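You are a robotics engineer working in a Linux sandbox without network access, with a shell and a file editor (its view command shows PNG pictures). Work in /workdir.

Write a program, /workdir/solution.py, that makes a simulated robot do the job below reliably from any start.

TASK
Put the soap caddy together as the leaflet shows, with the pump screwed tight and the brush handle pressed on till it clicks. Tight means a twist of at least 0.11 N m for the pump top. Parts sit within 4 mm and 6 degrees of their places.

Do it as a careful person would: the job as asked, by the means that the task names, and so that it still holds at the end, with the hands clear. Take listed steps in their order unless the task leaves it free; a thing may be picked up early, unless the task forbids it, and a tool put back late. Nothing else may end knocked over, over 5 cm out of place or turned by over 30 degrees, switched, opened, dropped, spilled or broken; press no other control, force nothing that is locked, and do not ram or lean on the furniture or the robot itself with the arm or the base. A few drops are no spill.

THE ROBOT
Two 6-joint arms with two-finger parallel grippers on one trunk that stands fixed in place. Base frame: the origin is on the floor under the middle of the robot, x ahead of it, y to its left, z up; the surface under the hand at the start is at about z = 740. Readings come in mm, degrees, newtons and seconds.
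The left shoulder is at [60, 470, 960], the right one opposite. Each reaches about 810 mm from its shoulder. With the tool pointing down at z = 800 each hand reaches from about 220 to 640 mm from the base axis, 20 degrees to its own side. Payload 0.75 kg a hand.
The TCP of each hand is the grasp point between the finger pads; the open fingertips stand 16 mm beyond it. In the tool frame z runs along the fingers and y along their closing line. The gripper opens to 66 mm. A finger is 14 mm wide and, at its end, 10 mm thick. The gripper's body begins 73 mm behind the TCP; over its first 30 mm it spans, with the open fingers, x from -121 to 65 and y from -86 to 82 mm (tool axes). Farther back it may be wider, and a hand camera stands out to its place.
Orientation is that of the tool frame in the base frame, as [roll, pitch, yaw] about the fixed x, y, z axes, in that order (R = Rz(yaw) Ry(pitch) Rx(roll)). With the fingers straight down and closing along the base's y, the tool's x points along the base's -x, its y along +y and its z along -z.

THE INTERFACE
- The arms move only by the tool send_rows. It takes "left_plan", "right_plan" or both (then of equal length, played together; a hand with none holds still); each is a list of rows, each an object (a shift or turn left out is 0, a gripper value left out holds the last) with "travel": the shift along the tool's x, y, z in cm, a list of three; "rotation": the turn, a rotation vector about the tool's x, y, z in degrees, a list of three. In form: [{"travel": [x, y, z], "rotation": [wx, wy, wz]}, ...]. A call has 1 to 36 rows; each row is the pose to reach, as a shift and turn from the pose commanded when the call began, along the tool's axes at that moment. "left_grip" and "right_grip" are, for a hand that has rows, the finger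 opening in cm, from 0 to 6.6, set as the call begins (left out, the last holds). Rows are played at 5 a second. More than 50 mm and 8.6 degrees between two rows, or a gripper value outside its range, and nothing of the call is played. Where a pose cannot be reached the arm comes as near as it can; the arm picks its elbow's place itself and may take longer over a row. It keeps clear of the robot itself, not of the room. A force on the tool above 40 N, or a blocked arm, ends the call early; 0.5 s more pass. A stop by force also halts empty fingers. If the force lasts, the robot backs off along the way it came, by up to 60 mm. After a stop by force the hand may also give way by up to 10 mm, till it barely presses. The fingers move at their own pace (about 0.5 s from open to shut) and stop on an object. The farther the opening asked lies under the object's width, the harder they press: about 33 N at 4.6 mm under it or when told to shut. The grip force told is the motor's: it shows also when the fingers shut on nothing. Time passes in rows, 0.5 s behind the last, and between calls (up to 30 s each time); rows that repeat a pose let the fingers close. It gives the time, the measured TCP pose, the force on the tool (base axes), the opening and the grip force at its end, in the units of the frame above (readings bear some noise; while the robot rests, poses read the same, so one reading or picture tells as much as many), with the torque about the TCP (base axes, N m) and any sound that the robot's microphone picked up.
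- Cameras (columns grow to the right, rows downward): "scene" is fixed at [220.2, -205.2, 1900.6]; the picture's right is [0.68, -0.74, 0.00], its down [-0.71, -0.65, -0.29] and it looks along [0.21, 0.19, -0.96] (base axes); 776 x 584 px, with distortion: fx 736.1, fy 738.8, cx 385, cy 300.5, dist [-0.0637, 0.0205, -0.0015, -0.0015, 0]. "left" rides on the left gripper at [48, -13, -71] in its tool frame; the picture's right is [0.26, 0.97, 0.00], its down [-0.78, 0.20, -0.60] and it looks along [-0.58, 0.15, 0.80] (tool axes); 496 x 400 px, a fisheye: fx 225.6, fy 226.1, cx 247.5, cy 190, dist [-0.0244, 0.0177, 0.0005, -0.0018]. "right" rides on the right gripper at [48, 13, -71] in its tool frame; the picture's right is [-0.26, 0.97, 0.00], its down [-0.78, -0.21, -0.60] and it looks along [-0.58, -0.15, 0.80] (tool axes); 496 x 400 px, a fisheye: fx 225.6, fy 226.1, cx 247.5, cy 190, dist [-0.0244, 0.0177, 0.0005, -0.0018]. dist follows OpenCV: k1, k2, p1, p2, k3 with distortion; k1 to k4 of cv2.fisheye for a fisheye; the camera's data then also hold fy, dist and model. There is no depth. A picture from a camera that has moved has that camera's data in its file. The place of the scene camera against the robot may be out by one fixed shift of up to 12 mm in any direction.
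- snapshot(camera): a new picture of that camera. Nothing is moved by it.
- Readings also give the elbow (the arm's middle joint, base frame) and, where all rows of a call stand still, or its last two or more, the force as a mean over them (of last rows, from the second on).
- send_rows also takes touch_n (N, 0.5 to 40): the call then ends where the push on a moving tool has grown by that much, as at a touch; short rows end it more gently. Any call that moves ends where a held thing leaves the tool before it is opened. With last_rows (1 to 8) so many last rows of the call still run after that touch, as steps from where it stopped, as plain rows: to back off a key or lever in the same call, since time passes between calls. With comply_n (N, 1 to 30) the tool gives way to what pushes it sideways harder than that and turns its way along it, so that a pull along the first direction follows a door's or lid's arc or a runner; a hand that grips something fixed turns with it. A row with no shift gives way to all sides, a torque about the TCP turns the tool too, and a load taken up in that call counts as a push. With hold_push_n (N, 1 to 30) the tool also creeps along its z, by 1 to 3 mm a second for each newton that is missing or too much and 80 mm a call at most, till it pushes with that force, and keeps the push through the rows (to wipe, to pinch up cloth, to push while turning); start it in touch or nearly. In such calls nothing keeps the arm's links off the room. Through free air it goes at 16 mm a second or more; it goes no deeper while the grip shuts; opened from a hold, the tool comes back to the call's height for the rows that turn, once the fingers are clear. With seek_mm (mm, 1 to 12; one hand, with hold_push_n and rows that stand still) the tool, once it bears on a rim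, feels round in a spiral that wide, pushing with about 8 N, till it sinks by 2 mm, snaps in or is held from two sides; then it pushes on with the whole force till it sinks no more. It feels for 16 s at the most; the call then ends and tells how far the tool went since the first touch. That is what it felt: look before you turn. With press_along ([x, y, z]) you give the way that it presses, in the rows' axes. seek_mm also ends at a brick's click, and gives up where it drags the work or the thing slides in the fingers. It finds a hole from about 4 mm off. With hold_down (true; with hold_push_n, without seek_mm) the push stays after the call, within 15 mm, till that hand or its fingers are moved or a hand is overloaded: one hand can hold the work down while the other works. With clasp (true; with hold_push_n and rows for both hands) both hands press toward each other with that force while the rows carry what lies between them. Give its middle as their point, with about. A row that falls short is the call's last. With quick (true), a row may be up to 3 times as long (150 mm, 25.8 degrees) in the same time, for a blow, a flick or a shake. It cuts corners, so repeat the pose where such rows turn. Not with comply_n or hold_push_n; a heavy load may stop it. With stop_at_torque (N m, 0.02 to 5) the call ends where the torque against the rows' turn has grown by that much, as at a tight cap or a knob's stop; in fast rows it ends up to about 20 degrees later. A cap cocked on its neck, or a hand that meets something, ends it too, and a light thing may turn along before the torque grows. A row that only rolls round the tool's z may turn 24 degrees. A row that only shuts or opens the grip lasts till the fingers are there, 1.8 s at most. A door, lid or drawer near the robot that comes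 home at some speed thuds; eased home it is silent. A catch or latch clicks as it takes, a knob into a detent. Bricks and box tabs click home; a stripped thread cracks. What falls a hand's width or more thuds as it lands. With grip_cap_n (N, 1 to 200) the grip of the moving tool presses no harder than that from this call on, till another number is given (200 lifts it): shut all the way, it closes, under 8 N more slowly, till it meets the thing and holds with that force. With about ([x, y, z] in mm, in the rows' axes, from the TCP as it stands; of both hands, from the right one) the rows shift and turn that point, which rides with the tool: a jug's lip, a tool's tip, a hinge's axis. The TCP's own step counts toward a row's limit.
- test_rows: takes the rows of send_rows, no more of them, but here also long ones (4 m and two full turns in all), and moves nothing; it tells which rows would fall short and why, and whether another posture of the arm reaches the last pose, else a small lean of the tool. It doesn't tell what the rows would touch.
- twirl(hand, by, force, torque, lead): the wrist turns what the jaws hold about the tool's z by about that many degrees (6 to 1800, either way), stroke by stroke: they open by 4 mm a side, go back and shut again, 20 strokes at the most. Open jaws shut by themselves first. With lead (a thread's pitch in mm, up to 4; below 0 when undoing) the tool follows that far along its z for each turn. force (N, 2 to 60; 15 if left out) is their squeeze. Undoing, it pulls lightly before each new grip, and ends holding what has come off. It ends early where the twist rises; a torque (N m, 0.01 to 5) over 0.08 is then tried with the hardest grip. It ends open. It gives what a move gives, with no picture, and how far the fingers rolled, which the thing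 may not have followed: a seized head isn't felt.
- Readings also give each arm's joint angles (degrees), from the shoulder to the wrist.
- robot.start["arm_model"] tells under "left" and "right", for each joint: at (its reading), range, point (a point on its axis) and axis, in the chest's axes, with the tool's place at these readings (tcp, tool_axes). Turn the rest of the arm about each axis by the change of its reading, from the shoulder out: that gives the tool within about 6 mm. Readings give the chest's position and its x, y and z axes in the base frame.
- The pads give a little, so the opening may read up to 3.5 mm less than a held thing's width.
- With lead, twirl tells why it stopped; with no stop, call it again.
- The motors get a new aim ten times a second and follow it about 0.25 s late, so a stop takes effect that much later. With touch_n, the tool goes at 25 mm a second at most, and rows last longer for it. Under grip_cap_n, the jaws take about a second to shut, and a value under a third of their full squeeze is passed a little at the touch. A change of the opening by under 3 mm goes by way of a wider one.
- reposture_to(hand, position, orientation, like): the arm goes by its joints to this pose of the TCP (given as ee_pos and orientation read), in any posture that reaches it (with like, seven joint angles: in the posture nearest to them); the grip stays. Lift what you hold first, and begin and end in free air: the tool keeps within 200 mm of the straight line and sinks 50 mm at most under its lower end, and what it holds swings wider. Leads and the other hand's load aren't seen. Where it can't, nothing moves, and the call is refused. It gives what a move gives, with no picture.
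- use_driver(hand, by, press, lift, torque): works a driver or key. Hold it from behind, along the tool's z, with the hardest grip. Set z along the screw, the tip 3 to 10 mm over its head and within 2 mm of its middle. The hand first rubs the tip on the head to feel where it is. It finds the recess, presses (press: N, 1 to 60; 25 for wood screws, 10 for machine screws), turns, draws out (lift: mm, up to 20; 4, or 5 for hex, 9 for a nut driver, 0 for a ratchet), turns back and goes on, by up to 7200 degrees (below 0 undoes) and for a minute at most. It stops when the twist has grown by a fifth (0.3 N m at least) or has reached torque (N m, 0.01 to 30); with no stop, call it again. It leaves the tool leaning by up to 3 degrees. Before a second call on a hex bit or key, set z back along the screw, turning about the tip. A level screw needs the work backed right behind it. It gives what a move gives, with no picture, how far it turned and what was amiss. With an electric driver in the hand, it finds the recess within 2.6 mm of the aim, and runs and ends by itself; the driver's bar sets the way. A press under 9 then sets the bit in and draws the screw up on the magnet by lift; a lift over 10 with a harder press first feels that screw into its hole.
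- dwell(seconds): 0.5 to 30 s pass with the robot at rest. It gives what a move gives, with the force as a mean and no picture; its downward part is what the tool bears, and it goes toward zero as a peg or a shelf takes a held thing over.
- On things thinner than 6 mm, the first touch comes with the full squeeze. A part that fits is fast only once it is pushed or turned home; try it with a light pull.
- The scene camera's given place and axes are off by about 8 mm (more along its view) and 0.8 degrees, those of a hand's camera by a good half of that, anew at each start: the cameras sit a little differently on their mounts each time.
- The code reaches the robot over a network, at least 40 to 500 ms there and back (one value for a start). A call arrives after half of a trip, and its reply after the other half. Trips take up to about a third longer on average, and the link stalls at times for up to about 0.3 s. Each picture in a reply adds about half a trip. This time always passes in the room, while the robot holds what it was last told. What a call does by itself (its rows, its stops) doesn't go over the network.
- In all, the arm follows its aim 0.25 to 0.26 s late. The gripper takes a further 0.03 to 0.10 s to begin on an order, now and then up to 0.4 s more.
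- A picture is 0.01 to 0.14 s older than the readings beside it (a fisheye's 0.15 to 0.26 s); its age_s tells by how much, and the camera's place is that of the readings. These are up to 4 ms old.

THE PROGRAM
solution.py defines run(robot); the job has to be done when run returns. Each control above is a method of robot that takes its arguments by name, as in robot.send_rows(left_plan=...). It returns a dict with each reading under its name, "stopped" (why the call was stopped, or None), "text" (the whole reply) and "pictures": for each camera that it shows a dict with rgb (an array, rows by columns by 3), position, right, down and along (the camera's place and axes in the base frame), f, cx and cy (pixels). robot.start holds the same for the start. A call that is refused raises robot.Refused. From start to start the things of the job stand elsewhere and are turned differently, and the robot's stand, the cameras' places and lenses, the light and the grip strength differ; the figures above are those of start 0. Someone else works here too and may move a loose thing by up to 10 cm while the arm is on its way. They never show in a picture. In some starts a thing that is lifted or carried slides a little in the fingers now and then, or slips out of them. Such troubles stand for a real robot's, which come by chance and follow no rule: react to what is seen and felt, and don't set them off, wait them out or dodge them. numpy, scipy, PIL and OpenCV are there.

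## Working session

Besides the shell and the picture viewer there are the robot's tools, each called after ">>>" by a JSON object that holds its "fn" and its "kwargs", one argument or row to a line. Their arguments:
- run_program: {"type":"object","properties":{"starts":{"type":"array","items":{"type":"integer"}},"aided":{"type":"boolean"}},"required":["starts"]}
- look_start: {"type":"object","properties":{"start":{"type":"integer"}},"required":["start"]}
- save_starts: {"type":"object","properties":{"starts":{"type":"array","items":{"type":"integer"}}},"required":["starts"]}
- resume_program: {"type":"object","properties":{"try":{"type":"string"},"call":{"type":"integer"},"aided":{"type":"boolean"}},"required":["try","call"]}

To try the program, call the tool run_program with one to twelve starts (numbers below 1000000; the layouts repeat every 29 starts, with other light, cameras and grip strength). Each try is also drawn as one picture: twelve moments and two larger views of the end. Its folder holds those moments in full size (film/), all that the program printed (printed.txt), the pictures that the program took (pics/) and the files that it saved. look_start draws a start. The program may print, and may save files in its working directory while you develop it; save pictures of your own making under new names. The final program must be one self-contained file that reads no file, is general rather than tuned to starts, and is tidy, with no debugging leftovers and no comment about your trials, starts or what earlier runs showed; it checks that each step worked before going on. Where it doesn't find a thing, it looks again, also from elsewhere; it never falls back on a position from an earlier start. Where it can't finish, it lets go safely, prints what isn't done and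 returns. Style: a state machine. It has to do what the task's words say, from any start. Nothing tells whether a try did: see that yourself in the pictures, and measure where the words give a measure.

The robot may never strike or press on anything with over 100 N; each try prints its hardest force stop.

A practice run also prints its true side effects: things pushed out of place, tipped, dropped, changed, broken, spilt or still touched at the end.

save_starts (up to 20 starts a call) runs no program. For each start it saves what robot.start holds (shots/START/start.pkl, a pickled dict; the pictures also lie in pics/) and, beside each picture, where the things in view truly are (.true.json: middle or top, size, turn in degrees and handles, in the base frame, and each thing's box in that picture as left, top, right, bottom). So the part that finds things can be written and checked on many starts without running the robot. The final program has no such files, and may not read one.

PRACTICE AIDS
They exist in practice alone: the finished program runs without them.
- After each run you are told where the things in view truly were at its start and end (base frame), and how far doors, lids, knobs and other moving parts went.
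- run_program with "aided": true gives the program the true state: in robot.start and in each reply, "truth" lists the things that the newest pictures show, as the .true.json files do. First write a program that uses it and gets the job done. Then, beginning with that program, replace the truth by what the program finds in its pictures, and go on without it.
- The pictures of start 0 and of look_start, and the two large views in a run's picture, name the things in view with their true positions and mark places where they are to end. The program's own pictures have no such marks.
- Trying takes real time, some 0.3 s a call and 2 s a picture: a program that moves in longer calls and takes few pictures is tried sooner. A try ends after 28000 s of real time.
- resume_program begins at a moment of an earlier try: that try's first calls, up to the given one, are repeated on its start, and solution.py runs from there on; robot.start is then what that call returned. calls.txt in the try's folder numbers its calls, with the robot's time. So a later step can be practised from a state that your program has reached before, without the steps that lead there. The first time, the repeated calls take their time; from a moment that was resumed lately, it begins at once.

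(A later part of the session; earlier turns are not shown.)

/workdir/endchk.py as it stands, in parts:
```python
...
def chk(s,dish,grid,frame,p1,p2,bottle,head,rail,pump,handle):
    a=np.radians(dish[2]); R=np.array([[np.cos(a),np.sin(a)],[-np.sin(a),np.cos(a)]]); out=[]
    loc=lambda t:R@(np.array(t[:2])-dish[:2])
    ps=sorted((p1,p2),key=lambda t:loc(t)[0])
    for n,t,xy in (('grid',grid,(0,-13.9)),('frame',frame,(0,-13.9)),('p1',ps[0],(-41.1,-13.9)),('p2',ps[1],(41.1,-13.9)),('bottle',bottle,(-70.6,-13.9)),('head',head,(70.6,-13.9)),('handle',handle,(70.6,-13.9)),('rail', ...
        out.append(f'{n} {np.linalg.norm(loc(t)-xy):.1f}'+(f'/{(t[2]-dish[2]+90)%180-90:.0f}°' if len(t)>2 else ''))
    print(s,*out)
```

>>> {"fn": "run_program", "kwargs": {
  "starts": [1047,1076,1074,1075,1084,1085,1068,1069,1070,1071,1072],
  "aided": false
}}

```text
start 1047: the program ran to its end; ended at 1340 s after 588 calls; force stops 0; side effects: none; picture: runs/053_start1047/film.png
truly, at the start (base frame, mm): drip dish middle [407.0, 53.0, 758.0], turned -92.0 degrees; bamboo grid middle [547.0, 68.0, 744.0], turned -94.0 degrees; caddy frame middle [547.0, 291.0, 770.0], turned 97.0 degrees; bamboo partition middle [628.0, -82.0, 785.0], turned -95.0 degrees; bamboo partition middle [624.0, -127.0, 785.0], turned -95.0 degrees; soap bottle middle [477.0, -118.0, 795.0], turned -9.0 degrees; brush head middle [391.0, -158.0, 761.0], turned -164.0 degrees; cloth rail middle [374.0, 305.0, 747.0], turned -85.0 degrees; pump top middle [661.0, -219.0, 756.0], turned 45.0 degrees; brush handle middle [514.0, -218.0, 767.0], turned -120.0 degrees; teal mailer left inner wall middle [363.0, -356.0, 741.0], turned to 0.0 degrees (shut 90.0, open 0.0);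 teal mailer left wall top middle [363.0, -390.0, 741.0], turned to 0.0 degrees (shut 90.0, open 0.0); teal mailer left outer wall middle [363.0, -425.0, 741.0], turned to -0.0 degrees (shut 90.0, open 0.0); teal mailer left back ear middle [452.0, -434.0, 741.0], turned to 0.0 degrees (shut 90.0, open 0.0); teal mailer left front ear middle [274.0, -434.0, 741.0], turned to -0.0 degrees (shut 90.0, open 0.0); parts stand middle [624.0, -132.0, 781.0], turned -95.0 degrees
truly, at the end (base frame, mm): drip dish middle [407.0, 52.0, 758.0], turned -92.0 degrees; bamboo grid middle [393.0, 53.0, 754.0], turned -92.0 degrees; caddy frame middle [393.0, 53.0, 788.0], turned -92.0 degrees; bamboo partition middle [391.0, 13.0, 795.0], turned -92.0 degrees; bamboo partition middle [394.0, 95.0, 795.0], turned -92.0 degrees; soap bottle middle [394.0, 126.0, 813.0], turned -86.0 degrees; brush head middle [390.0, -16.0, 779.0], turned -121.0 degrees; cloth rail middle [444.0, 51.0, 822.0], turned -92.0 degrees; pump top middle [384.0, 126.0, 847.0], turned -91.0 degrees; brush handle middle [390.0, -16.0, 818.0], turned -90.0 degrees; check valve middle [350.0, 467.0, 754.0], turned -90.0 degrees; check valve middle [350.0, 515.0, 754.0], turned -90.0 degrees; teal mailer left front ear middle [274.0, -434.0, 741.0], turned to -0.0 degrees (shut 90.0, open 0.0); teal mailer left outer wall middle [363.0, -425.0, 741.0], turned to -0.0 degrees (shut 90.0, open 0.0); teal mailer front wall middle [273.0, -550.0, 741.0], turned to 0.0 degrees (shut 90.0, open 0.0); teal mailer left wall top middle [363.0, -390.0, 741.0], turned to 0.0 degrees (shut 90.0, open 0.0)
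truly, parts that move: teal mailer left inner wall turns from 90 (shut) to 0 (open) degrees: 0 at the start, 0 to 0 on the way, 0 at the end; teal mailer left wall top turns from 90 (shut) to 0 (open) degrees: 0 at the start, 0 to 0 on the way, 0 at the end; teal mailer left outer wall turns from 90 (shut) to 0 (open) degrees: -0 at the start, -0 to -0 on the way, -0 at the end; teal mailer left back ear turns from 90 (shut) to 0 (open) degrees: 0 at the start, 0 to 0 on the way, 0 at the end; teal mailer left front ear turns from 90 (shut) to 0 (open) degrees: -0 at the start, -0 to -0 on the way, -0 at the end; teal mailer front wall turns from 90 (shut) to 0 (open) degrees: 0 at the start, 0 to 0 on the way, 0 at the end; teal mailer left lid wing turns from 90 (shut) to 0 (open) degrees: 0 at the start, 0 to 0 on the way, 0 at the end
In insert: the frame catches
In insert: the frame catches
In insert: the frame catches
In insert: the frame catches
In insert: the frame catches
In insert: the frame catches
In insert: the frame catches
The soap caddy is together.

start 1076: the program ran to its end; ended at 1306 s after 470 calls; force stops 0; side effects: none; picture: runs/053_start1076/film.png
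truly, at the start (base frame, mm): drip dish middle [407.0, 53.0, 758.0], turned -92.0 degrees; bamboo grid middle [547.0, 68.0, 744.0], turned -94.0 degrees; caddy frame middle [547.0, 291.0, 770.0], turned 97.0 degrees; bamboo partition middle [628.0, -82.0, 785.0], turned -95.0 degrees; bamboo partition middle [624.0, -127.0, 785.0], turned -95.0 degrees; soap bottle middle [477.0, -118.0, 795.0], turned -9.0 degrees; brush head middle [391.0, -158.0, 761.0], turned -164.0 degrees; cloth rail middle [374.0, 305.0, 747.0], turned -85.0 degrees; pump top middle [661.0, -219.0, 756.0], turned 45.0 degrees; brush handle middle [514.0, -218.0, 767.0], turned -120.0 degrees; teal mailer left inner wall middle [363.0, -356.0, 741.0], turned to 0.0 degrees (shut 90.0, open 0.0); teal mailer left wall top middle [363.0, -390.0, 741.0], turned to 0.0 degrees (shut 90.0, open 0.0); teal mailer left outer wall middle [363.0, -425.0, 741.0], turned to -0.0 degrees (shut 90.0, open 0.0); teal mailer left back ear middle [452.0, -434.0, 741.0], turned to 0.0 degrees (shut 90.0, open 0.0); teal mailer left front ear middle [274.0, -434.0, 741.0], turned to -0.0 degrees (shut 90.0, open 0.0); parts stand middle [624.0, -132.0, 781.0], turned -95.0 degrees
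truly, at the end (base frame, mm): drip dish middle [407.0, 53.0, 758.0], turned -92.0 degrees; bamboo grid middle [393.0, 53.0, 754.0], turned -92.0 degrees; caddy frame middle [394.0, 54.0, 788.0], turned 88.0 degrees; bamboo partition middle [392.0, 13.0, 795.0], turned -92.0 degrees; bamboo partition middle [395.0, 95.0, 795.0], turned -92.0 degrees; soap bottle middle [395.0, 123.0, 813.0], turned -118.0 degrees; brush head middle [391.0, -17.0, 779.0], turned -123.0 degrees; cloth rail middle [442.0, 51.0, 822.0], turned -92.0 degrees; pump top middle [385.0, 123.0, 847.0], turned -91.0 degrees; brush handle middle [391.0, -17.0, 818.0], turned -91.0 degrees; check valve middle [350.0, 467.0, 754.0], turned -90.0 degrees; check valve middle [350.0, 515.0, 754.0], turned -90.0 degrees; teal mailer left front ear middle [274.0, -434.0, 741.0], turned to -0.0 degrees (shut 90.0, open 0.0); teal mailer left outer wall middle [363.0, -425.0, 741.0], turned to -0.0 degrees (shut 90.0, open 0.0); teal mailer front wall middle [273.0, -550.0, 741.0], turned to 0.0 degrees (shut 90.0, open 0.0); compression nut middle [360.0, 585.0, 751.0], turned -90.0 degrees
truly, parts that move: teal mailer left inner wall turns from 90 (shut) to 0 (open) degrees: 0 at the start, 0 to 0 on the way, 0 at the end; teal mailer left wall top turns from 90 (shut) to 0 (open) degrees: 0 at the start, 0 to 0 on the way, 0 at the end; teal mailer left outer wall turns from 90 (shut) to 0 (open) degrees: -0 at the start, -0 to -0 on the way, -0 at the end; teal mailer left back ear turns from 90 (shut) to 0 (open) degrees: 0 at the start, 0 to 0 on the way, 0 at the end; teal mailer left front ear turns from 90 (shut) to 0 (open) degrees: -0 at the start, -0 to -0 on the way, -0 at the end; teal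 mailer front wall turns from 90 (shut) to 0 (open) degrees: 0 at the start, 0 to 0 on the way, 0 at the end; teal mailer left lid wing turns from 90 (shut) to 0 (open) degrees: 0 at the start, 0 to 0 on the way, 0 at the end
The head has moved.
The head has moved.
The soap caddy is together.

start 1074: the program ran to its end; ended at 1237 s after 513 calls; force stops 0; side effects: none; picture: runs/053_start1074/film.png
truly, at the start (base frame, mm): drip dish middle [321.0, 90.0, 758.0], turned -85.0 degrees; bamboo grid middle [456.0, -7.0, 744.0], turned -95.0 degrees; caddy frame middle [529.0, 343.0, 770.0], turned -76.0 degrees; bamboo partition middle [562.0, -26.0, 785.0], turned -93.0 degrees; bamboo partition middle [559.0, -71.0, 785.0], turned -93.0 degrees; soap bottle middle [285.0, -160.0, 795.0], turned 145.0 degrees; brush head middle [608.0, -194.0, 761.0], turned -63.0 degrees; cloth rail middle [357.0, 317.0, 747.0], turned -97.0 degrees; pump top middle [435.0, 24.0, 764.0], turned 151.0 degrees; brush handle middle [443.0, -214.0, 767.0], turned -131.0 degrees; parts stand middle [559.0, -76.0, 781.0], turned -93.0 degrees; teal mailer left inner wall middle [313.0, -356.0, 741.0], turned to 0.0 degrees (shut 90.0, open 0.0); teal mailer left wall top middle [313.0, -390.0, 741.0], turned to 0.0 degrees (shut 90.0, open 0.0); check valve middle [300.0, 467.0, 754.0], turned -90.0 degrees; hose nozzle middle [405.0, 490.0, 762.0], turned -90.0 degrees; teal mailer left outer wall middle [313.0, -425.0, 741.0], turned to -0.0 degrees (shut 90.0, open 0.0)
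truly, at the end (base frame, mm): drip dish middle [321.0, 90.0, 758.0], turned -85.0 degrees; bamboo grid middle [307.0, 88.0, 754.0], turned 95.0 degrees; caddy frame middle [308.0, 89.0, 788.0], turned -85.0 degrees; bamboo partition middle [311.0, 48.0, 795.0], turned -85.0 degrees; bamboo partition middle [304.0, 130.0, 795.0], turned -85.0 degrees; soap bottle middle [303.0, 160.0, 813.0], turned 177.0 degrees; brush head middle [313.0, 19.0, 779.0], turned 33.0 degrees; cloth rail middle [358.0, 93.0, 822.0], turned 95.0 degrees; pump top middle [293.0, 159.0, 847.0], turned -84.0 degrees; brush handle middle [313.0, 19.0, 818.0], turned -67.0 degrees; check valve middle [300.0, 467.0, 754.0], turned -90.0 degrees; check valve middle [300.0, 515.0, 754.0], turned -90.0 degrees; teal mailer left outer wall middle [313.0, -425.0, 741.0], turned to -0.0 degrees (shut 90.0, open 0.0); hose nozzle middle [405.0, 490.0, 762.0], turned -90.0 degrees; compression nut middle [310.0, 585.0, 751.0], turned -90.0 degrees; teal mailer middle [313.0, -550.0, 741.0], turned -90.0 degrees
truly, parts that move: teal mailer left inner wall turns from 90 (shut) to 0 (open) degrees: 0 at the start, 0 to 0 on the way, 0 at the end; teal mailer left wall top turns from 90 (shut) to 0 (open) degrees: 0 at the start, 0 to 0 on the way, 0 at the end; teal mailer left outer wall turns from 90 (shut) to 0 (open) degrees: -0 at the start, -0 to -0 on the way, -0 at the end; teal mailer left front ear turns from 90 (shut) to 0 (open) degrees: -0 at the start, -0 to -0 on the way, -0 at the end; teal mailer left back ear turns from 90 (shut) to 0 (open) degrees: 0 at the start, 0 to 0 on the way, 0 at the end; teal mailer front wall turns from 90 (shut) to 0 (open) degrees: 0 at the start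, 0 to 0 on the way, 0 at the end
In insert: the partition 1 catches
In insert: the pump has slid in the fingers
The soap caddy is together.

start 1075: the program ran to its end; ended at 1318 s after 488 calls; force stops 0; side effects: none; picture: runs/053_start1075/film.png
truly, at the start (base frame, mm): drip dish middle [384.0, 84.0, 758.0], turned -95.0 degrees; bamboo grid middle [496.0, 70.0, 744.0], turned -93.0 degrees; caddy frame middle [579.0, 288.0, 770.0], turned -53.0 degrees; bamboo partition middle [630.0, -19.0, 785.0], turned -108.0 degrees; bamboo partition middle [616.0, -62.0, 785.0], turned -108.0 degrees; soap bottle middle [457.0, -100.0, 795.0], turned 71.0 degrees; brush head middle [379.0, -126.0, 761.0], turned -19.0 degrees; cloth rail middle [367.0, 355.0, 747.0], turned -93.0 degrees; pump top middle [665.0, -159.0, 756.0], turned -159.0 degrees; brush handle middle [605.0, 115.0, 767.0], turned -134.0 degrees; teal mailer left inner wall middle [363.0, -356.0, 741.0], turned to 0.0 degrees (shut 90.0, open 0.0); teal mailer left wall top middle [363.0, -390.0, 741.0], turned to 0.0 degrees (shut 90.0, open 0.0); teal mailer left outer wall middle [363.0, -425.0, 741.0], turned to -0.0 degrees (shut 90.0, open 0.0); teal mailer left front ear middle [274.0, -434.0, 741.0], turned to -0.0 degrees (shut 90.0, open 0.0); parts stand middle [615.0, -67.0, 781.0], turned -108.0 degrees; teal mailer left back ear middle [452.0, -434.0, 741.0], turned to 0.0 degrees (shut 90.0, open 0.0)
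truly, at the end (base frame, mm): drip dish middle [385.0, 84.0, 758.0], turned -95.0 degrees; bamboo grid middle [371.0, 85.0, 754.0], turned 84.0 degrees; caddy frame middle [371.0, 86.0, 788.0], turned -95.0 degrees; bamboo partition middle [367.0, 44.0, 795.0], turned -95.0 degrees; bamboo partition middle [374.0, 126.0, 795.0], turned -95.0 degrees; soap bottle middle [377.0, 157.0, 813.0], turned 166.0 degrees; brush head middle [365.0, 15.0, 779.0], turned 25.0 degrees; cloth rail middle [422.0, 80.0, 822.0], turned -96.0 degrees; pump top middle [366.0, 157.0, 847.0], turned -94.0 degrees; brush handle middle [365.0, 15.0, 818.0], turned 176.0 degrees; check valve middle [350.0, 467.0, 754.0], turned -90.0 degrees; check valve middle [350.0, 515.0, 754.0], turned -90.0 degrees; teal mailer left front ear middle [274.0, -434.0, 741.0], turned to -0.0 degrees (shut 90.0, open 0.0); teal mailer left outer wall middle [363.0, -425.0, 741.0], turned to -0.0 degrees (shut 90.0, open 0.0); teal mailer front wall middle [273.0, -550.0, 741.0], turned to 0.0 degrees (shut 90.0, open 0.0); teal mailer left wall top middle [363.0, -390.0, 741.0], turned to 0.0 degrees (shut 90.0, open 0.0)
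truly, parts that move: teal mailer left inner wall turns from 90 (shut) to 0 (open) degrees: 0 at the start, 0 to 0 on the way, 0 at the end; teal mailer left wall top turns from 90 (shut) to 0 (open) degrees: 0 at the start, 0 to 0 on the way, 0 at the end; teal mailer left outer wall turns from 90 (shut) to 0 (open) degrees: -0 at the start, -0 to -0 on the way, -0 at the end; teal mailer left front ear turns from 90 (shut) to 0 (open) degrees: -0 at the start, -0 to -0 on the way, -0 at the end; teal mailer left back ear turns from 90 (shut) to 0 (open) degrees: 0 at the start, 0 to 0 on the way, 0 at the end; teal mailer front wall turns from 90 (shut) to 0 (open) degrees: 0 at the start, 0 to 0 on the way, 0 at the end; teal mailer left lid wing turns from 90 (shut) to 0 (open) degrees: 0 at the start, 0 to 0 on the way, 0 at the end; teal mailer back wall turns from 90 (shut) to 0 (open) degrees: -0 at the start, -0 to -0 on the way, -0 at the end
In insert: the frame catches
The pump has moved.
The soap caddy is together.

start 1084: the program ran to its end; ended at 1099 s after 450 calls; force stops 0; side effects: none; picture: runs/053_start1084/film.png
truly, at the start (base frame, mm): drip dish middle [362.0, 56.0, 758.0], turned -94.0 degrees; bamboo grid middle [519.0, 64.0, 744.0], turned 59.0 degrees; caddy frame middle [577.0, 292.0, 770.0], turned -93.0 degrees; bamboo partition middle [606.0, -126.0, 785.0], turned -101.0 degrees; bamboo partition middle [598.0, -170.0, 785.0], turned -101.0 degrees; soap bottle middle [492.0, -102.0, 795.0], turned -36.0 degrees; brush head middle [440.0, -232.0, 761.0], turned 113.0 degrees; cloth rail middle [382.0, 298.0, 747.0], turned -100.0 degrees; pump top middle [615.0, 22.0, 756.0], turned -136.0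 degrees; brush handle middle [360.0, -147.0, 767.0], turned -153.0 degrees; parts stand middle [597.0, -175.0, 781.0], turned -101.0 degrees; teal mailer left inner wall middle [363.0, -406.0, 741.0], turned to 0.0 degrees (shut 90.0, open 0.0); teal mailer left wall top middle [363.0, -440.0, 741.0], turned to 0.0 degrees (shut 90.0, open 0.0); teal mailer left outer wall middle [363.0, -475.0, 741.0], turned to -0.0 degrees (shut 90.0, open 0.0); teal mailer left back ear middle [452.0, -484.0, 741.0], turned to 0.0 degrees (shut 90.0, open 0.0); teal mailer left front ear middle [274.0, -484.0, 741.0], turned to -0.0 degrees (shut 90.0, open 0.0)
truly, at the end (base frame, mm): drip dish middle [362.0, 56.0, 758.0], turned -94.0 degrees; bamboo grid middle [349.0, 57.0, 754.0], turned 86.0 degrees; caddy frame middle [349.0, 57.0, 788.0], turned -93.0 degrees; bamboo partition middle [351.0, 98.0, 795.0], turned -93.0 degrees; bamboo partition middle [346.0, 16.0, 795.0], turned -94.0 degrees; soap bottle middle [352.0, 127.0, 813.0], turned -30.0 degrees; brush head middle [344.0, -13.0, 779.0], turned 170.0 degrees; cloth rail middle [399.0, 53.0, 822.0], turned -94.0 degrees; pump top middle [341.0, 128.0, 847.0], turned -94.0 degrees; brush handle middle [344.0, -13.0, 818.0], turned -126.0 degrees; check valve middle [350.0, 465.0, 754.0], turned -90.0 degrees; check valve middle [350.0, 417.0, 754.0], turned -90.0 degrees; teal mailer left front ear middle [274.0, -484.0, 741.0], turned to -0.0 degrees (shut 90.0, open 0.0); teal mailer left outer wall middle [363.0, -475.0, 741.0], turned to -0.0 degrees (shut 90.0, open 0.0); compression nut middle [360.0, 535.0, 751.0], turned -90.0 degrees; teal mailer left wall top middle [363.0, -440.0, 741.0], turned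 to 0.0 degrees (shut 90.0, open 0.0)
truly, parts that move: teal mailer left inner wall turns from 90 (shut) to 0 (open) degrees: 0 at the start, 0 to 0 on the way, 0 at the end; teal mailer left wall top turns from 90 (shut) to 0 (open) degrees: 0 at the start, 0 to 0 on the way, 0 at the end; teal mailer left outer wall turns from 90 (shut) to 0 (open) degrees: -0 at the start, -0 to -0 on the way, -0 at the end; teal mailer left back ear turns from 90 (shut) to 0 (open) degrees: 0 at the start, 0 to 0 on the way, 0 at the end; teal mailer left front ear turns from 90 (shut) to 0 (open) degrees: -0 at the start, -0 to -0 on the way, -0 at the end; teal mailer front wall turns from 90 (shut) to 0 (open) degrees: 0 at the start, 0 to 0 on the way, 0 at the end; teal mailer left lid wing turns from 90 (shut) to 0 (open) degrees: 0 at the start, 0 to 0 on the way, 0 at the end
The soap caddy is together.

start 1085: the program ran to its end; ended at 1215 s after 481 calls; force stops 0; side effects: none; picture: runs/053_start1085/film.png
truly, at the start (base frame, mm): drip dish middle [418.0, 59.0, 758.0], turned -91.0 degrees; bamboo grid middle [600.0, -13.0, 744.0], turned -158.0 degrees; caddy frame middle [624.0, 253.0, 770.0], turned -51.0 degrees; bamboo partition middle [653.0, -153.0, 785.0], turned -109.0 degrees; bamboo partition middle [638.0, -196.0, 785.0], turned -109.0 degrees; soap bottle middle [353.0, -122.0, 795.0], turned 15.0 degrees; brush head middle [383.0, -256.0, 761.0], turned -140.0 degrees; cloth rail middle [443.0, 277.0, 747.0], turned -91.0 degrees; pump top middle [467.0, -277.0, 756.0], turned -131.0 degrees; brush handle middle [492.0, -170.0, 767.0], turned -104.0 degrees; teal mailer left inner wall middle [413.0, -406.0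, 741.0], turned to 0.0 degrees (shut 90.0, open 0.0); teal mailer left wall top middle [413.0, -440.0, 741.0], turned to 0.0 degrees (shut 90.0, open 0.0); parts stand middle [636.0, -200.0, 781.0], turned -109.0 degrees; teal mailer left outer wall middle [413.0, -475.0, 741.0], turned to -0.0 degrees (shut 90.0, open 0.0); teal mailer left front ear middle [324.0, -484.0, 741.0], turned to -0.0 degrees (shut 90.0, open 0.0); teal mailer left back ear middle [502.0, -484.0, 741.0], turned to 0.0 degrees (shut 90.0, open 0.0)
truly, at the end (base frame, mm): drip dish middle [418.0, 58.0, 758.0], turned -92.0 degrees; bamboo grid middle [405.0, 58.0, 754.0], turned -92.0 degrees; caddy frame middle [405.0, 59.0, 788.0], turned -92.0 degrees; bamboo partition middle [406.0, 99.0, 795.0], turned -92.0 degrees; bamboo partition middle [404.0, 18.0, 795.0], turned -92.0 degrees; soap bottle middle [408.0, 129.0, 813.0], turned -20.0 degrees; brush head middle [401.0, -11.0, 779.0], turned -80.0 degrees; cloth rail middle [456.0, 58.0, 822.0], turned -92.0 degrees; pump top middle [397.0, 129.0, 847.0], turned -92.0 degrees; brush handle middle [401.0, -11.0, 818.0], turned -44.0 degrees; teal mailer left front ear middle [324.0, -484.0, 741.0], turned to -0.0 degrees (shut 90.0, open 0.0); check valve middle [400.0, 465.0, 754.0], turned -90.0 degrees; check valve middle [400.0, 417.0, 754.0], turned -90.0 degrees; compression nut middle [410.0, 535.0, 751.0], turned -90.0 degrees; teal mailer left outer wall middle [413.0, -475.0, 741.0], turned to -0.0 degrees (shut 90.0, open 0.0); teal mailer left wall top middle [413.0, -440.0, 741.0], turned to 0.0 degrees (shut 90.0, open 0.0)
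truly, parts that move: teal mailer left inner wall turns from 90 (shut) to 0 (open) degrees: 0 at the start, 0 to 0 on the way, 0 at the end; teal mailer left wall top turns from 90 (shut) to 0 (open) degrees: 0 at the start, 0 to 0 on the way, 0 at the end; teal mailer left outer wall turns from 90 (shut) to 0 (open) degrees: -0 at the start, -0 to -0 on the way, -0 at the end; teal mailer left front ear turns from 90 (shut) to 0 (open) degrees: -0 at the start, -0 to -0 on the way, -0 at the end; teal mailer left back ear turns from 90 (shut) to 0 (open) degrees: 0 at the start, 0 to 0 on the way, 0 at the end; teal mailer front wall turns from 90 (shut) to 0 (open) degrees: 0 at the start, 0 to 0 on the way, 0 at the end
In insert: the frame catches
The soap caddy is together.

start 1068: the program ran to its end; ended at 1056 s after 481 calls; force stops 0; side effects: none; picture: runs/053_start1068/film.png
truly, at the start (base frame, mm): drip dish middle [354.0, 104.0, 758.0], turned -91.0 degrees; bamboo grid middle [496.0, 113.0, 744.0], turned -90.0 degrees; caddy frame middle [511.0, 363.0, 770.0], turned -64.0 degrees; bamboo partition middle [556.0, -39.0, 785.0], turned -90.0 degrees; bamboo partition middle [555.0, -84.0, 785.0], turned -90.0 degrees; soap bottle middle [330.0, -131.0, 795.0], turned -81.0 degrees; brush head middle [420.0, -100.0, 761.0], turned 133.0 degrees; cloth rail middle [324.0, 354.0, 747.0], turned -90.0 degrees; pump top middle [559.0, -198.0, 756.0], turned -49.0 degrees; brush handle middle [296.0, -202.0, 767.0], turned -22.0 degrees; parts stand middle [555.0, -89.0, 781.0], turned -90.0 degrees; teal mailer left inner wall middle [313.0, -356.0, 741.0], turned to 0.0 degrees (shut 90.0, open 0.0); teal mailer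 left wall top middle [313.0, -390.0, 741.0], turned to 0.0 degrees (shut 90.0, open 0.0); teal mailer left outer wall middle [313.0, -425.0, 741.0], turned to -0.0 degrees (shut 90.0, open 0.0); teal mailer left back ear middle [402.0, -434.0, 741.0], turned to 0.0 degrees (shut 90.0, open 0.0); teal mailer left front ear middle [224.0, -434.0, 741.0], turned to -0.0 degrees (shut 90.0, open 0.0)
truly, at the end (base frame, mm): drip dish middle [354.0, 104.0, 758.0], turned -91.0 degrees; bamboo grid middle [340.0, 104.0, 754.0], turned -91.0 degrees; caddy frame middle [341.0, 105.0, 788.0], turned -91.0 degrees; bamboo partition middle [340.0, 64.0, 795.0], turned -91.0 degrees; bamboo partition middle [342.0, 146.0, 795.0], turned -91.0 degrees; soap bottle middle [343.0, 175.0, 813.0], turned -72.0 degrees; brush head middle [339.0, 37.0, 779.0], turned 172.0 degrees; cloth rail middle [391.0, 104.0, 822.0], turned -91.0 degrees; pump top middle [332.0, 175.0, 847.0], turned -90.0 degrees; brush handle middle [339.0, 37.0, 818.0], turned 8.0 degrees; check valve middle [300.0, 467.0, 754.0], turned -90.0 degrees; check valve middle [300.0, 515.0, 754.0], turned -90.0 degrees; hose nozzle middle [405.0, 490.0, 762.0], turned -90.0 degrees; teal mailer left outer wall middle [313.0, -425.0, 741.0], turned to -0.0 degrees (shut 90.0, open 0.0); compression nut middle [310.0, 585.0, 751.0], turned -90.0 degrees; teal mailer left wall top middle [313.0, -390.0, 741.0], turned to 0.0 degrees (shut 90.0, open 0.0)
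truly, parts that move: teal mailer left inner wall turns from 90 (shut) to 0 (open) degrees: 0 at the start, 0 to 0 on the way, 0 at the end; teal mailer left wall top turns from 90 (shut) to 0 (open) degrees: 0 at the start, 0 to 0 on the way, 0 at the end; teal mailer left outer wall turns from 90 (shut) to 0 (open) degrees: -0 at the start, -0 to -0 on the way, -0 at the end; teal mailer left back ear turns from 90 (shut) to 0 (open) degrees: 0 at the start, 0 to 0 on the way, 0 at the end; teal mailer left front ear turns from 90 (shut) to 0 (open) degrees: -0 at the start, -0 to -0 on the way, -0 at the end; teal mailer front wall turns from 90 (shut) to 0 (open) degrees: 0 at the start, 0 to 0 on the way, 0 at the end; teal mailer left lid wing turns from 90 (shut) to 0 (open) degrees: 0 at the start, 0 to 0 on the way, 0 at the end; teal mailer back wall turns from 90 (shut) to 0 (open) degrees: -0 at the start, -0 to -0 on the way, -0 at the end
The soap caddy is together.

start 1069: the program ran to its end; ended at 1131 s after 508 calls; force stops 2, the hardest at 40 N; side effects: none; picture: runs/053_start1069/film.png
truly, at the start (base frame, mm): drip dish middle [340.0, 74.0, 758.0], turned -85.0 degrees; bamboo grid middle [475.0, 99.0, 744.0], turned -87.0 degrees; caddy frame middle [514.0, 386.0, 770.0], turned 78.0 degrees; bamboo partition middle [543.0, -69.0, 785.0], turned -78.0 degrees; bamboo partition middle [553.0, -113.0, 785.0], turned -78.0 degrees; soap bottle middle [403.0, -122.0, 795.0], turned -95.0 degrees; brush head middle [280.0, -105.0, 761.0], turned -175.0 degrees; cloth rail middle [347.0, 305.0, 747.0], turned -90.0 degrees; pump top middle [527.0, 76.0, 752.0], turned -87.0 degrees; brush handle middle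 [404.0, -196.0, 767.0], turned -59.0 degrees; hose nozzle middle [405.0, 490.0, 762.0], turned -90.0 degrees; check valve middle [300.0, 467.0, 754.0], turned -90.0 degrees; parts stand middle [554.0, -117.0, 781.0], turned -78.0 degrees; check valve middle [300.0, 515.0, 754.0], turned -90.0 degrees; hose nozzle middle [405.0, 560.0, 762.0], turned -90.0 degrees; inlet pipe middle [535.0, 585.0, 805.0], turned -90.0 degrees
truly, at the end (base frame, mm): drip dish middle [340.0, 74.0, 758.0], turned -85.0 degrees; bamboo grid middle [326.0, 73.0, 754.0], turned -85.0 degrees; caddy frame middle [327.0, 73.0, 788.0], turned -85.0 degrees; bamboo partition middle [323.0, 114.0, 795.0], turned -85.0 degrees; bamboo partition middle [331.0, 33.0, 795.0], turned -85.0 degrees; soap bottle middle [321.0, 141.0, 813.0], turned 169.0 degrees; brush head middle [333.0, 4.0, 779.0], turned -167.0 degrees; cloth rail middle [377.0, 78.0, 822.0], turned -85.0 degrees; pump top middle [311.0, 141.0, 847.0], turned -87.0 degrees; brush handle middle [333.0, 4.0, 818.0], turned 53.0 degrees; check valve middle [300.0, 467.0, 754.0], turned -90.0 degrees; check valve middle [300.0, 515.0, 754.0], turned -90.0 degrees; teal mailer right front ear middle [224.0, -666.0, 741.0], turned to -0.0 degrees (shut 90.0, open 0.0); teal mailer front wall middle [223.0, -550.0, 741.0], turned to 0.0 degrees (shut 90.0, open 0.0); hose nozzle middle [405.0, 490.0, 762.0], turned -90.0 degrees; teal mailer right outer wall middle [313.0, -675.0, 741.0], turned to -0.0 degrees (shut 90.0, open 0.0)
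truly, parts that move: teal mailer right front ear turns from 90 (shut) to 0 (open) degrees: -0 at the start, -0 to -0 on the way, -0 at the end; teal mailer front wall turns from 90 (shut) to 0 (open) degrees: 0 at the start, 0 to 0 on the way, 0 at the end; teal mailer right outer wall turns from 90 (shut) to 0 (open) degrees: -0 at the start, -0 to -0 on the way, -0 at the end; teal mailer right wall top turns from 90 (shut) to 0 (open) degrees: 0 at the start, 0 to 0 on the way, 0 at the end; teal mailer right inner wall turns from 90 (shut) to 0 (open) degrees: 0 at the start, 0 to 0 on the way, 0 at the end; teal mailer back wall turns from 90 (shut) to 0 (open) degrees: -0 at the start, -0 to -0 on the way, -0 at the end; teal mailer left front ear turns from 90 (shut) to 0 (open) degrees: -0 at the start, -0 to -0 on the way, -0 at the end; teal mailer left outer wall turns from 90 (shut) to 0 (open) degrees: -0 at the start, -0 to -0 on the way, -0 at the end
In grip: the right arm stopped: stopped in row 1 (right hand): the force on the tool passed its limit at 40 N (the readings are from after the stop); the comman
In grip: the right arm stopped: stopped in row 1 (right hand): the force on the tool passed its limit at 40 N (the readings are from after the stop); the comman
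The soap caddy is together.

start 1070: the program ran to its end; ended at 1375 s after 543 calls; force stops 0; side effects: none; picture: runs/053_start1070/film.png
truly, at the start (base frame, mm): drip dish middle [330.0, 98.0, 758.0], turned -85.0 degrees; bamboo grid middle [528.0, 112.0, 744.0], turned 19.0 degrees; caddy frame middle [522.0, 353.0, 770.0], turned 56.0 degrees; bamboo partition middle [555.0, -27.0, 785.0], turned -79.0 degrees; bamboo partition middle [564.0, -71.0, 785.0], turned -79.0 degrees; soap bottle middle [349.0, -130.0, 795.0], turned 33.0 degrees; brush head middle [435.0, -77.0, 761.0], turned 155.0 degrees; cloth rail middle [338.0, 343.0, 747.0], turned -87.0 degrees; pump top middle [497.0, 174.0, 752.0], turned -9.0 degrees; brush handle middle [304.0, -213.0, 767.0], turned -40.0 degrees; parts stand middle [564.0, -76.0, 781.0], turned -79.0 degrees; check valve middle [300.0, 467.0, 754.0], turned -90.0 degrees; hose nozzle middle [405.0, 490.0, 762.0], turned -90.0 degrees; check valve middle [300.0, 515.0, 754.0], turned -90.0 degrees; teal mailer left inner wall middle [313.0, -356.0, 741.0], turned to 0.0 degrees (shut 90.0, open 0.0); hose nozzle middle [405.0, 560.0, 762.0], turned -90.0 degrees
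truly, at the end (base frame, mm): drip dish middle [330.0, 99.0, 758.0], turned -85.0 degrees; bamboo grid middle [317.0, 97.0, 754.0], turned 94.0 degrees; caddy frame middle [317.0, 98.0, 788.0], turned -85.0 degrees; bamboo partition middle [313.0, 139.0, 795.0], turned 95.0 degrees; bamboo partition middle [321.0, 58.0, 795.0], turned -85.0 degrees; soap bottle middle [309.0, 169.0, 813.0], turned -134.0 degrees; brush head middle [324.0, 28.0, 779.0], turned -159.0 degrees; cloth rail middle [367.0, 101.0, 822.0], turned 95.0 degrees; pump top middle [298.0, 168.0, 847.0], turned -83.0 degrees; brush handle middle [324.0, 28.0, 818.0], turned -2.0 degrees; check valve middle [300.0, 467.0, 754.0], turned -90.0 degrees; check valve middle [300.0, 515.0, 754.0], turned -90.0 degrees; hose nozzle middle [405.0, 490.0, 762.0], turned -90.0 degrees; teal mailer left outer wall middle [313.0, -425.0, 741.0], turned to -0.0 degrees (shut 90.0, open 0.0); teal mailer left front ear middle [224.0, -434.0, 741.0], turned to -0.0 degrees (shut 90.0, open 0.0); teal mailer middle [313.0, -550.0, 741.0], turned -90.0 degrees
truly, parts that move: teal mailer left inner wall turns from 90 (shut) to 0 (open) degrees: 0 at the start, 0 to 0 on the way, 0 at the end; teal mailer left outer wall turns from 90 (shut) to 0 (open) degrees: -0 at the start, -0 to -0 on the way, -0 at the end; teal mailer left wall top turns from 90 (shut) to 0 (open) degrees: 0 at the start, 0 to 0 on the way, 0 at the end; teal mailer left front ear turns from 90 (shut) to 0 (open) degrees: -0 at the start, -0 to -0 on the way, -0 at the end; teal mailer front wall turns from 90 (shut) to 0 (open) degrees: 0 at the start, 0 to 0 on the way, 0 at the end; teal mailer left back ear turns from 90 (shut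) to 0 (open) degrees: 0 at the start, 0 to 0 on the way, 0 at the end
In press: the bottle doesn't go home
The soap caddy is together.

start 1071: the program ran to its end; ended at 1007 s after 461 calls; force stops 0; side effects: none; picture: runs/053_start1071/film.png
truly, at the start (base frame, mm): drip dish middle [373.0, 4.0, 758.0], turned -92.0 degrees; bamboo grid middle [483.0, -2.0, 744.0], turned -89.0 degrees; caddy frame middle [619.0, 169.0, 770.0], turned -104.0 degrees; bamboo partition middle [624.0, -203.0, 785.0], turned -98.0 degrees; bamboo partition middle [618.0, -248.0, 785.0], turned -98.0 degrees; soap bottle middle [433.0, -188.0, 795.0], turned 169.0 degrees; brush head middle [309.0, -248.0, 761.0], turned 168.0 degrees; cloth rail middle [381.0, 243.0, 747.0], turned -84.0 degrees; pump top middle [361.0, -317.0, 756.0], turned -101.0 degrees; brush handle middle [454.0, -269.0, 767.0], turned 46.0 degrees; teal mailer left inner wall middle [363.0, -456.0, 741.0], turned to 0.0 degrees (shut 90.0, open 0.0); teal mailer left wall top middle [363.0, -490.0, 741.0], turned to 0.0 degrees (shut 90.0, open 0.0); teal mailer left outer wall middle [363.0, -525.0, 741.0], turned to -0.0 degrees (shut 90.0, open 0.0); parts stand middle [618.0, -252.0, 781.0], turned -98.0 degrees; teal mailer left front ear middle [274.0, -534.0, 741.0], turned to -0.0 degrees (shut 90.0, open 0.0); teal mailer left back ear middle [452.0, -534.0, 741.0], turned to 0.0 degrees (shut 90.0, open 0.0)
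truly, at the end (base frame, mm): drip dish middle [373.0, 4.0, 758.0], turned -92.0 degrees; bamboo grid middle [359.0, 5.0, 754.0], turned -93.0 degrees; caddy frame middle [360.0, 5.0, 788.0], turned -92.0 degrees; bamboo partition middle [358.0, -36.0, 795.0], turned 88.0 degrees; bamboo partition middle [361.0, 46.0, 795.0], turned -92.0 degrees; soap bottle middle [362.0, 75.0, 813.0], turned 47.0 degrees; brush head middle [356.0, -65.0, 779.0], turned -148.0 degrees; cloth rail middle [410.0, 3.0, 822.0], turned -92.0 degrees; pump top middle [352.0, 76.0, 847.0], turned -91.0 degrees; brush handle middle [356.0, -65.0, 818.0], turned 83.0 degrees; compression nut middle [360.0, 485.0, 751.0], turned -90.0 degrees; check valve middle [350.0, 415.0, 754.0], turned -90.0 degrees; teal mailer left inner wall middle [363.0, -456.0, 741.0], turned to 0.0 degrees (shut 90.0, open 0.0); teal mailer left front ear middle [274.0, -534.0, 741.0], turned to -0.0 degrees (shut 90.0, open 0.0); teal mailer left wall top middle [363.0, -490.0, 741.0], turned to 0.0 degrees (shut 90.0, open 0.0); teal mailer left outer wall middle [363.0, -525.0, 741.0], turned to -0.0 degrees (shut 90.0, open 0.0)
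truly, parts that move: teal mailer left inner wall turns from 90 (shut) to 0 (open) degrees: 0 at the start, 0 to 0 on the way, 0 at the end; teal mailer left wall top turns from 90 (shut) to 0 (open) degrees: 0 at the start, 0 to 0 on the way, 0 at the end; teal mailer left outer wall turns from 90 (shut) to 0 (open) degrees: -0 at the start, -0 to -0 on the way, -0 at the end; teal mailer left front ear turns from 90 (shut) to 0 (open) degrees: -0 at the start, -0 to -0 on the way, -0 at the end; teal mailer left back ear turns from 90 (shut) to 0 (open) degrees: 0 at the start, 0 to 0 on the way, 0 at the end; teal mailer front wall turns from 90 (shut) to 0 (open) degrees: 0 at the start, 0 to 0 on the way, 0 at the end
The soap caddy is together.

start 1072: the program ran to its end; ended at 1186 s after 467 calls; force stops 0; side effects: none; picture: runs/053_start1072/film.png
truly, at the start (base frame, mm): drip dish middle [362.0, 51.0, 758.0], turned -99.0 degrees; bamboo grid middle [550.0, 27.0, 744.0], turned 2.0 degrees; caddy frame middle [574.0, 304.0, 770.0], turned 129.0 degrees; bamboo partition middle [639.0, -129.0, 785.0], turned -91.0 degrees; bamboo partition middle [639.0, -174.0, 785.0], turned -91.0 degrees; soap bottle middle [379.0, -173.0, 795.0], turned -160.0 degrees; brush head middle [467.0, -222.0, 761.0], turned 122.0 degrees; cloth rail middle [389.0, 283.0, 747.0], turned -86.0 degrees; pump top middle [706.0, -269.0, 749.0], turned -150.0 degrees; brush handle middle [483.0, -130.0, 767.0], turned 162.0 degrees; teal mailer left inner wall middle [363.0, -406.0, 741.0], turned to 0.0 degrees (shut 90.0, open 0.0); teal mailer left wall top middle [363.0, -440.0, 741.0], turned to 0.0 degrees (shut 90.0, open 0.0);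 teal mailer left outer wall middle [363.0, -475.0, 741.0], turned to -0.0 degrees (shut 90.0, open 0.0); teal mailer left front ear middle [274.0, -484.0, 741.0], turned to -0.0 degrees (shut 90.0, open 0.0); teal mailer left back ear middle [452.0, -484.0, 741.0], turned to 0.0 degrees (shut 90.0, open 0.0); parts stand middle [639.0, -179.0, 781.0], turned -91.0 degrees
truly, at the end (base frame, mm): drip dish middle [362.0, 51.0, 758.0], turned -99.0 degrees; bamboo grid middle [348.0, 54.0, 754.0], turned -99.0 degrees; caddy frame middle [348.0, 54.0, 788.0], turned 82.0 degrees; bamboo partition middle [342.0, 13.0, 795.0], turned -98.0 degrees; bamboo partition middle [354.0, 94.0, 795.0], turned -98.0 degrees; soap bottle middle [360.0, 123.0, 813.0], turned -147.0 degrees; brush head middle [339.0, -15.0, 779.0], turned 173.0 degrees; cloth rail middle [397.0, 46.0, 822.0], turned -99.0 degrees; pump top middle [349.0, 124.0, 847.0], turned -97.0 degrees; brush handle middle [339.0, -15.0, 818.0], turned -177.0 degrees; check valve middle [350.0, 465.0, 754.0], turned -90.0 degrees; check valve middle [350.0, 417.0, 754.0], turned -90.0 degrees; teal mailer left front ear middle [274.0, -484.0, 741.0], turned to -0.0 degrees (shut 90.0, open 0.0); compression nut middle [360.0, 535.0, 751.0], turned -90.0 degrees; teal mailer left outer wall middle [363.0, -475.0, 741.0], turned to -0.0 degrees (shut 90.0, open 0.0); teal mailer left wall top middle [363.0, -440.0, 741.0], turned to 0.0 degrees (shut 90.0, open 0.0)
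truly, parts that move: teal mailer left inner wall turns from 90 (shut) to 0 (open) degrees: 0 at the start, 0 to 0 on the way, 0 at the end; teal mailer left wall top turns from 90 (shut) to 0 (open) degrees: 0 at the start, 0 to 0 on the way, 0 at the end; teal mailer left outer wall turns from 90 (shut) to 0 (open) degrees: -0 at the start, -0 to -0 on the way, -0 at the end; teal mailer left front ear turns from 90 (shut) to 0 (open) degrees: -0 at the start, -0 to -0 on the way, -0 at the end; teal mailer left back ear turns from 90 (shut) to 0 (open) degrees: 0 at the start, 0 to 0 on the way, 0 at the end; teal mailer front wall turns from 90 (shut) to 0 (open) degrees: 0 at the start, 0 to 0 on the way, 0 at the end; teal mailer left lid wing turns from 90 (shut) to 0 (open) degrees: 0 at the start, 0 to 0 on the way, 0 at the end
The soap caddy is together.
```

```bash
cd /workdir && cat endchk.py && cat > t52.py <<'E'
from endchk import *
chk(1047,(407,52,-92),(393,53,754,-92),(393,53,788,-92),(391,13,795,-92),(394,95,795,-92),(394,126,813),(390,-16,779),(444,51,822,-92),(384,126,847,-91),(390,-16,818))
E
grep -n "In grip" -A1 runs/053_start1069/printed.txt; grep -n -i "stop" runs/053_start1069/calls.txt | head
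```

```text
import numpy as np,sys
def chk(s,dish,grid,frame,p1,p2,bottle,head,rail,pump,handle):
    a=np.radians(dish[2]); R=np.array([[np.cos(a),np.sin(a)],[-np.sin(a),np.cos(a)]]); out=[]
    loc=lambda t:R@(np.array(t[:2])-dish[:2])
    ps=sorted((p1,p2),key=lambda t:loc(t)[0])
    for n,t,xy in (('grid',grid,(0,-13.9)),('frame',frame,(0,-13.9)),('p1',ps[0],(-41.1,-13.9)),('p2',ps[1],(41.1,-13.9)),('bottle',bottle,(-70.6,-13.9)),('head',head,(70.6,-13.9)),('handle',handle,(70.6,-13.9)),('rail',rail,(0,37.2)),('pump',pump,(-70.6,-13.9-10.3))):
        out.append(f'{n} {np.linalg.norm(loc(t)-xy):.1f}'+(f'/{(t[2]-dish[2]+90)%180-90:.0f}°' if len(t)>2 else ''))
    print(s,*out)
1:In grip: the right arm stopped: stopped in row 1 (right hand): the force on the tool passed its limit at 40 N (the readings are from after the stop); the comman
2:In grip: the right arm stopped: stopped in row 1 (right hand): the force on the tool passed its limit at 40 N (the readings are from after the stop); the comman
3-The soap caddy is together.
```

View /workdir/runs/053_start1069/film.png

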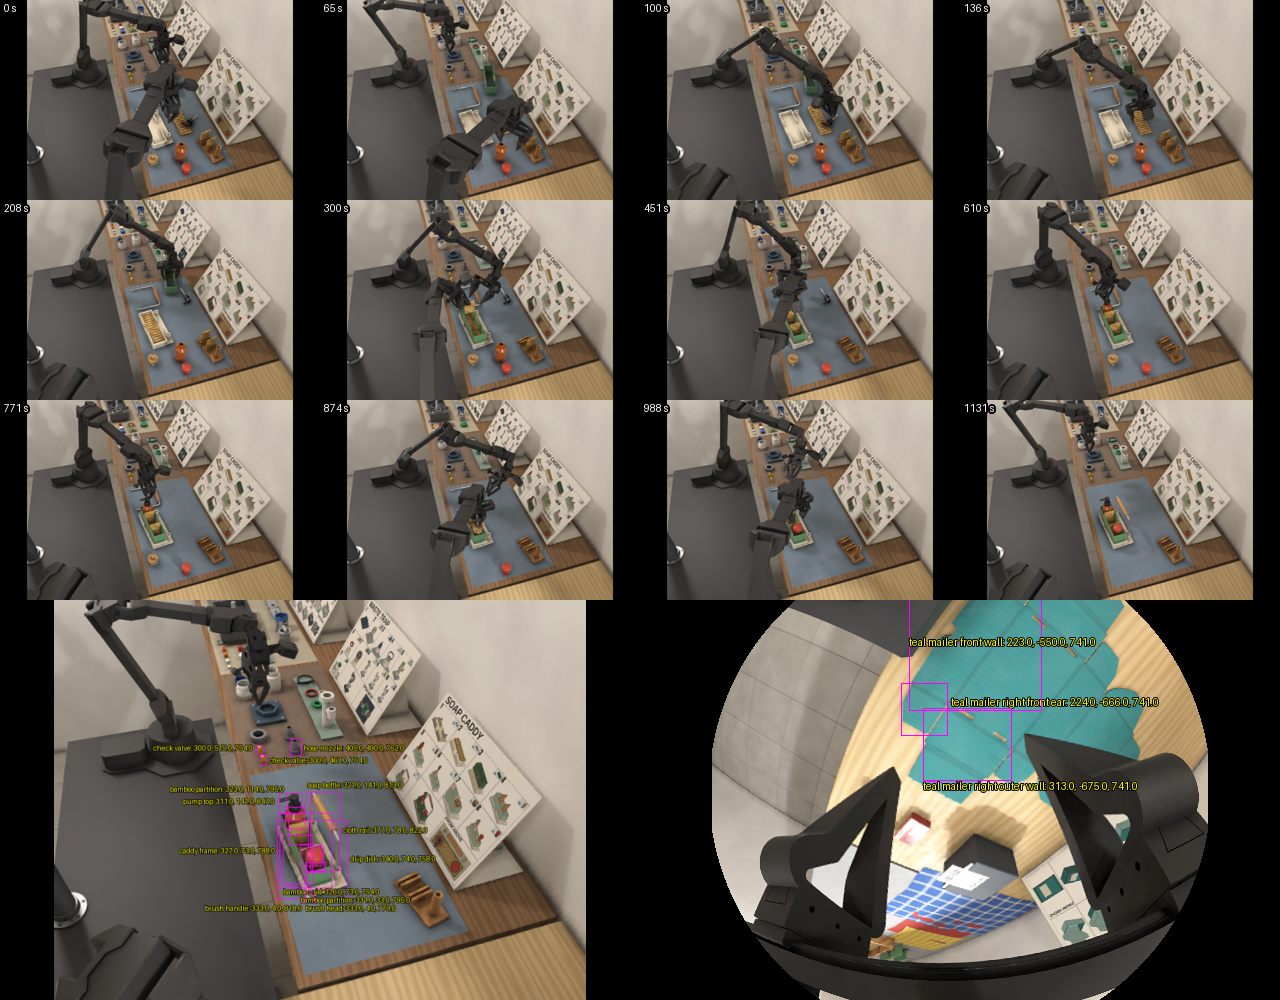

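```bash
cd /workdir && cat > t52.py <<'E'
from endchk import *
chk(1047,(407,52,-92),(393,53,-92),(393,53,-92),(391,13,-92),(394,95,-92),(394,126),(390,-16),(444,51,-92),(384,126,-91),(390,-16))
chk(1076,(407,53,-92),(393,53,-92),(394,54,88),(392,13,-92),(395,95,-92),(395,123),(391,-17),(442,51,-92),(385,123,-91),(391,-17))
chk(1074,(321,90,-85),(307,88,95),(308,89,-85),(311,48,-85),(304,130,-85),(303,160),(313,19),(358,93,95),(293,159,-84),(313,19))
chk(1075,(385,84,-95),(371,85,84),(371,86,-95),(367,44,-95),(374,126,-95),(377,157),(365,15),(422,80,-96),(366,157,-94),(365,15))
chk(1084,(362,56,-94),(349,57,86),(349,57,-93),(351,98,-93),(346,16,-94),(352,127),(344,-13),(399,53,-94),(341,128,-94),(344,-13))
chk(1085,(418,58,-92),(405,58,-92),(405,59,-92),(406,99,-92),(404,18,-92),(408,129),(401,-11),(456,58,-92),(397,129,-92),(401,-11))
chk(1068,(354,104,-91),(340,104,-91),(341,105,-91),(340,64,-91),(342,146,-91),(343,175),(339,37),(391,104,-91),(332,175,-90),(339,37))
chk(1069,(340,74,-85),(326,73,-85),(327,73,-85),(323,114,-85),(331,33,-85),(321,141),(333,4),(377,78,-85),(311,141,-87),(333,4))
chk(1070,(330,99,-85),(317,97,94),(317,98,-85),(313,139,95),(321,58,-85),(309,169),(324,28),(367,101,95),(298,168,-83),(324,28))
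chk(1071,(373,4,-92),(359,5,-93),(360,5,-92),(358,-36,88),(361,46,-92),(362,75),(356,-65),(410,3,-92),(352,76,-91),(356,-65))
chk(1072,(362,51,-99),(348,54,-99),(348,54,82),(342,13,-98),(354,94,-98),(360,123),(339,-15),(397,46,-99),(349,124,-97),(339,-15))
E
python t52.py; head -3 runs/053_start1069/calls.txt | cut -c1-250; awk '{print $0}' runs/053_start1069/calls.txt | cut -c1-140 | grep -n "right_grip\|touch" | head -40; grep -n "def grip(" -A32 src/h_job.py
```

```text
1047 grid 0.5/0° frame 0.5/0° p1 1.5/0° p2 1.7/0° bottle 3.3 head 2.2 handle 2.2 rail 0.3/0° pump 2.9/1°
1076 grid 0.5/0° frame 1.0/0° p1 0.6/0° p2 0.7/0° bottle 1.2 head 0.4 handle 0.4 rail 2.3/0° pump 1.4/1°
1074 grid 0.8/0° frame 0.9/0° p1 0.5/0° p2 0.3/0° bottle 2.2 head 0.6 handle 0.6 rail 0.2/0° pump 2.4/1°
1075 grid 0.3/-1° frame 0.8/0° p1 0.8/0° p2 0.6/0° bottle 1.5 head 0.1 handle 0.1 rail 0.8/-1° pump 1.2/1°
1084 grid 0.9/0° frame 0.9/1° p1 0.0/1° p2 0.7/0° bottle 1.1 head 0.9 handle 0.9 rail 0.4/0° pump 1.8/0°
1085 grid 1.0/0° frame 1.0/0° p1 0.7/0° p2 1.5/0° bottle 1.4 head 1.3 handle 1.3 rail 1.5/0° pump 0.8/0°
1068 grid 0.3/0° frame 1.2/0° p1 1.4/0° p2 1.1/0° bottle 1.7 head 3.3 handle 3.3 rail 0.7/0° pump 1.0/1°
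1069 grid 0.3/0° frame 0.9/0° p1 0.5/0° p2 1.7/0° bottle 2.3 head 1.7 handle 1.7 rail 0.8/0° pump 1.8/-2°
1070 grid 1.2/-1° frame 0.9/0° p1 0.5/0° p2 1.7/0° bottle 1.3 head 1.8 handle 1.8 rail 1.2/0° pump 1.9/2°
1071 grid 0.5/-1° frame 1.0/0° p1 0.6/0° p2 0.7/0° bottle 0.4 head 1.3 handle 1.3 rail 0.3/0° pump 0.9/1°
1072 grid 0.9/0° frame 0.9/1° p1 0.7/1° p2 0.4/1° bottle 0.7 head 2.4 handle 2.4 rail 1.9/0° pump 0.5/2°
1 3.2 s send_rows
2 9.3 s send_rows
3 9.4 s snapshot
308:    def grip(self):
309-        """Closes the fingers on the part; a hand that held it out lets go."""
310-        rig, world, name, hand, grip = self.rig, self.world, self.name, self.hand, self.leg.grip
311-        M, holder = self.grip_pose(), world.holder[name]
312-        rig.arrive(hand, backed(M, sunk(name, grip) + 4), FINGERTIP, M[:3, 2], 1.0)
313-        over_table = apply(M, finger_shape(grip.opening).corners)[:, 2].min() - TABLE
314-        rig.line(hand, shifted(M, -(over_table + 1.5) * UP) if over_table < 3 else M, 6, touching=True)
315-        if grip.width == 0:
316-            return self.drag
317-        width = rig.fingers(hand, 0)
318-        print("  width", width, "of", grip.width, between(M, world.where(hand)))  # DEV
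319-        if not max(EMPTY, grip.width - 5) < width < grip.width + 3:
320-            raise Trouble(f"the fingers missed the {name}")
321-        off = apply(inv(M), apply(world.where(hand), FINGERTIP))[1] * M[:3, 1]
322-        self.origin, self.clicks = shifted(world.where(name), off), rig.clicks
323-        world.put(name, self.origin, hand, [1.5, 0.7, 1.5, 1.5, 2, 1.5])
324-        rig.friction[hand].drift(0.15)
325-        if holder in HANDS:
326-            rig.withdraw(holder, world.opening[holder] + 13)
327-            self.origin = None
328-        elif holder == "stand":
329-            world.loosen(holder, [2, 2, 0.3, 0.3, 0.3, 2])
330-        return self.centre if self.clicked() else self.lift
331-
332-    def drag(self):
333-        """Slides the part over the table under the fingertips."""
334-        rig, world, name, hand = self.rig, self.world, self.name, self.hand
335-        start, end = world.where(hand), self.over(self.leg.place.seat, 0)
336-        rig.press(hand, shifted(start, -UP), DRAG_PUSH, FINGERTIP)
337-        rig.line(hand, end, 6, touching=True, pushes=DRAG_PUSH)
338-        world.put(name, self.leg.place.seat, None, [15, 15, 0.2, 0.2, 0.2, 8])
339-        rig.withdraw(hand, self.leg.grip.opening)
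340-        return self.check
```

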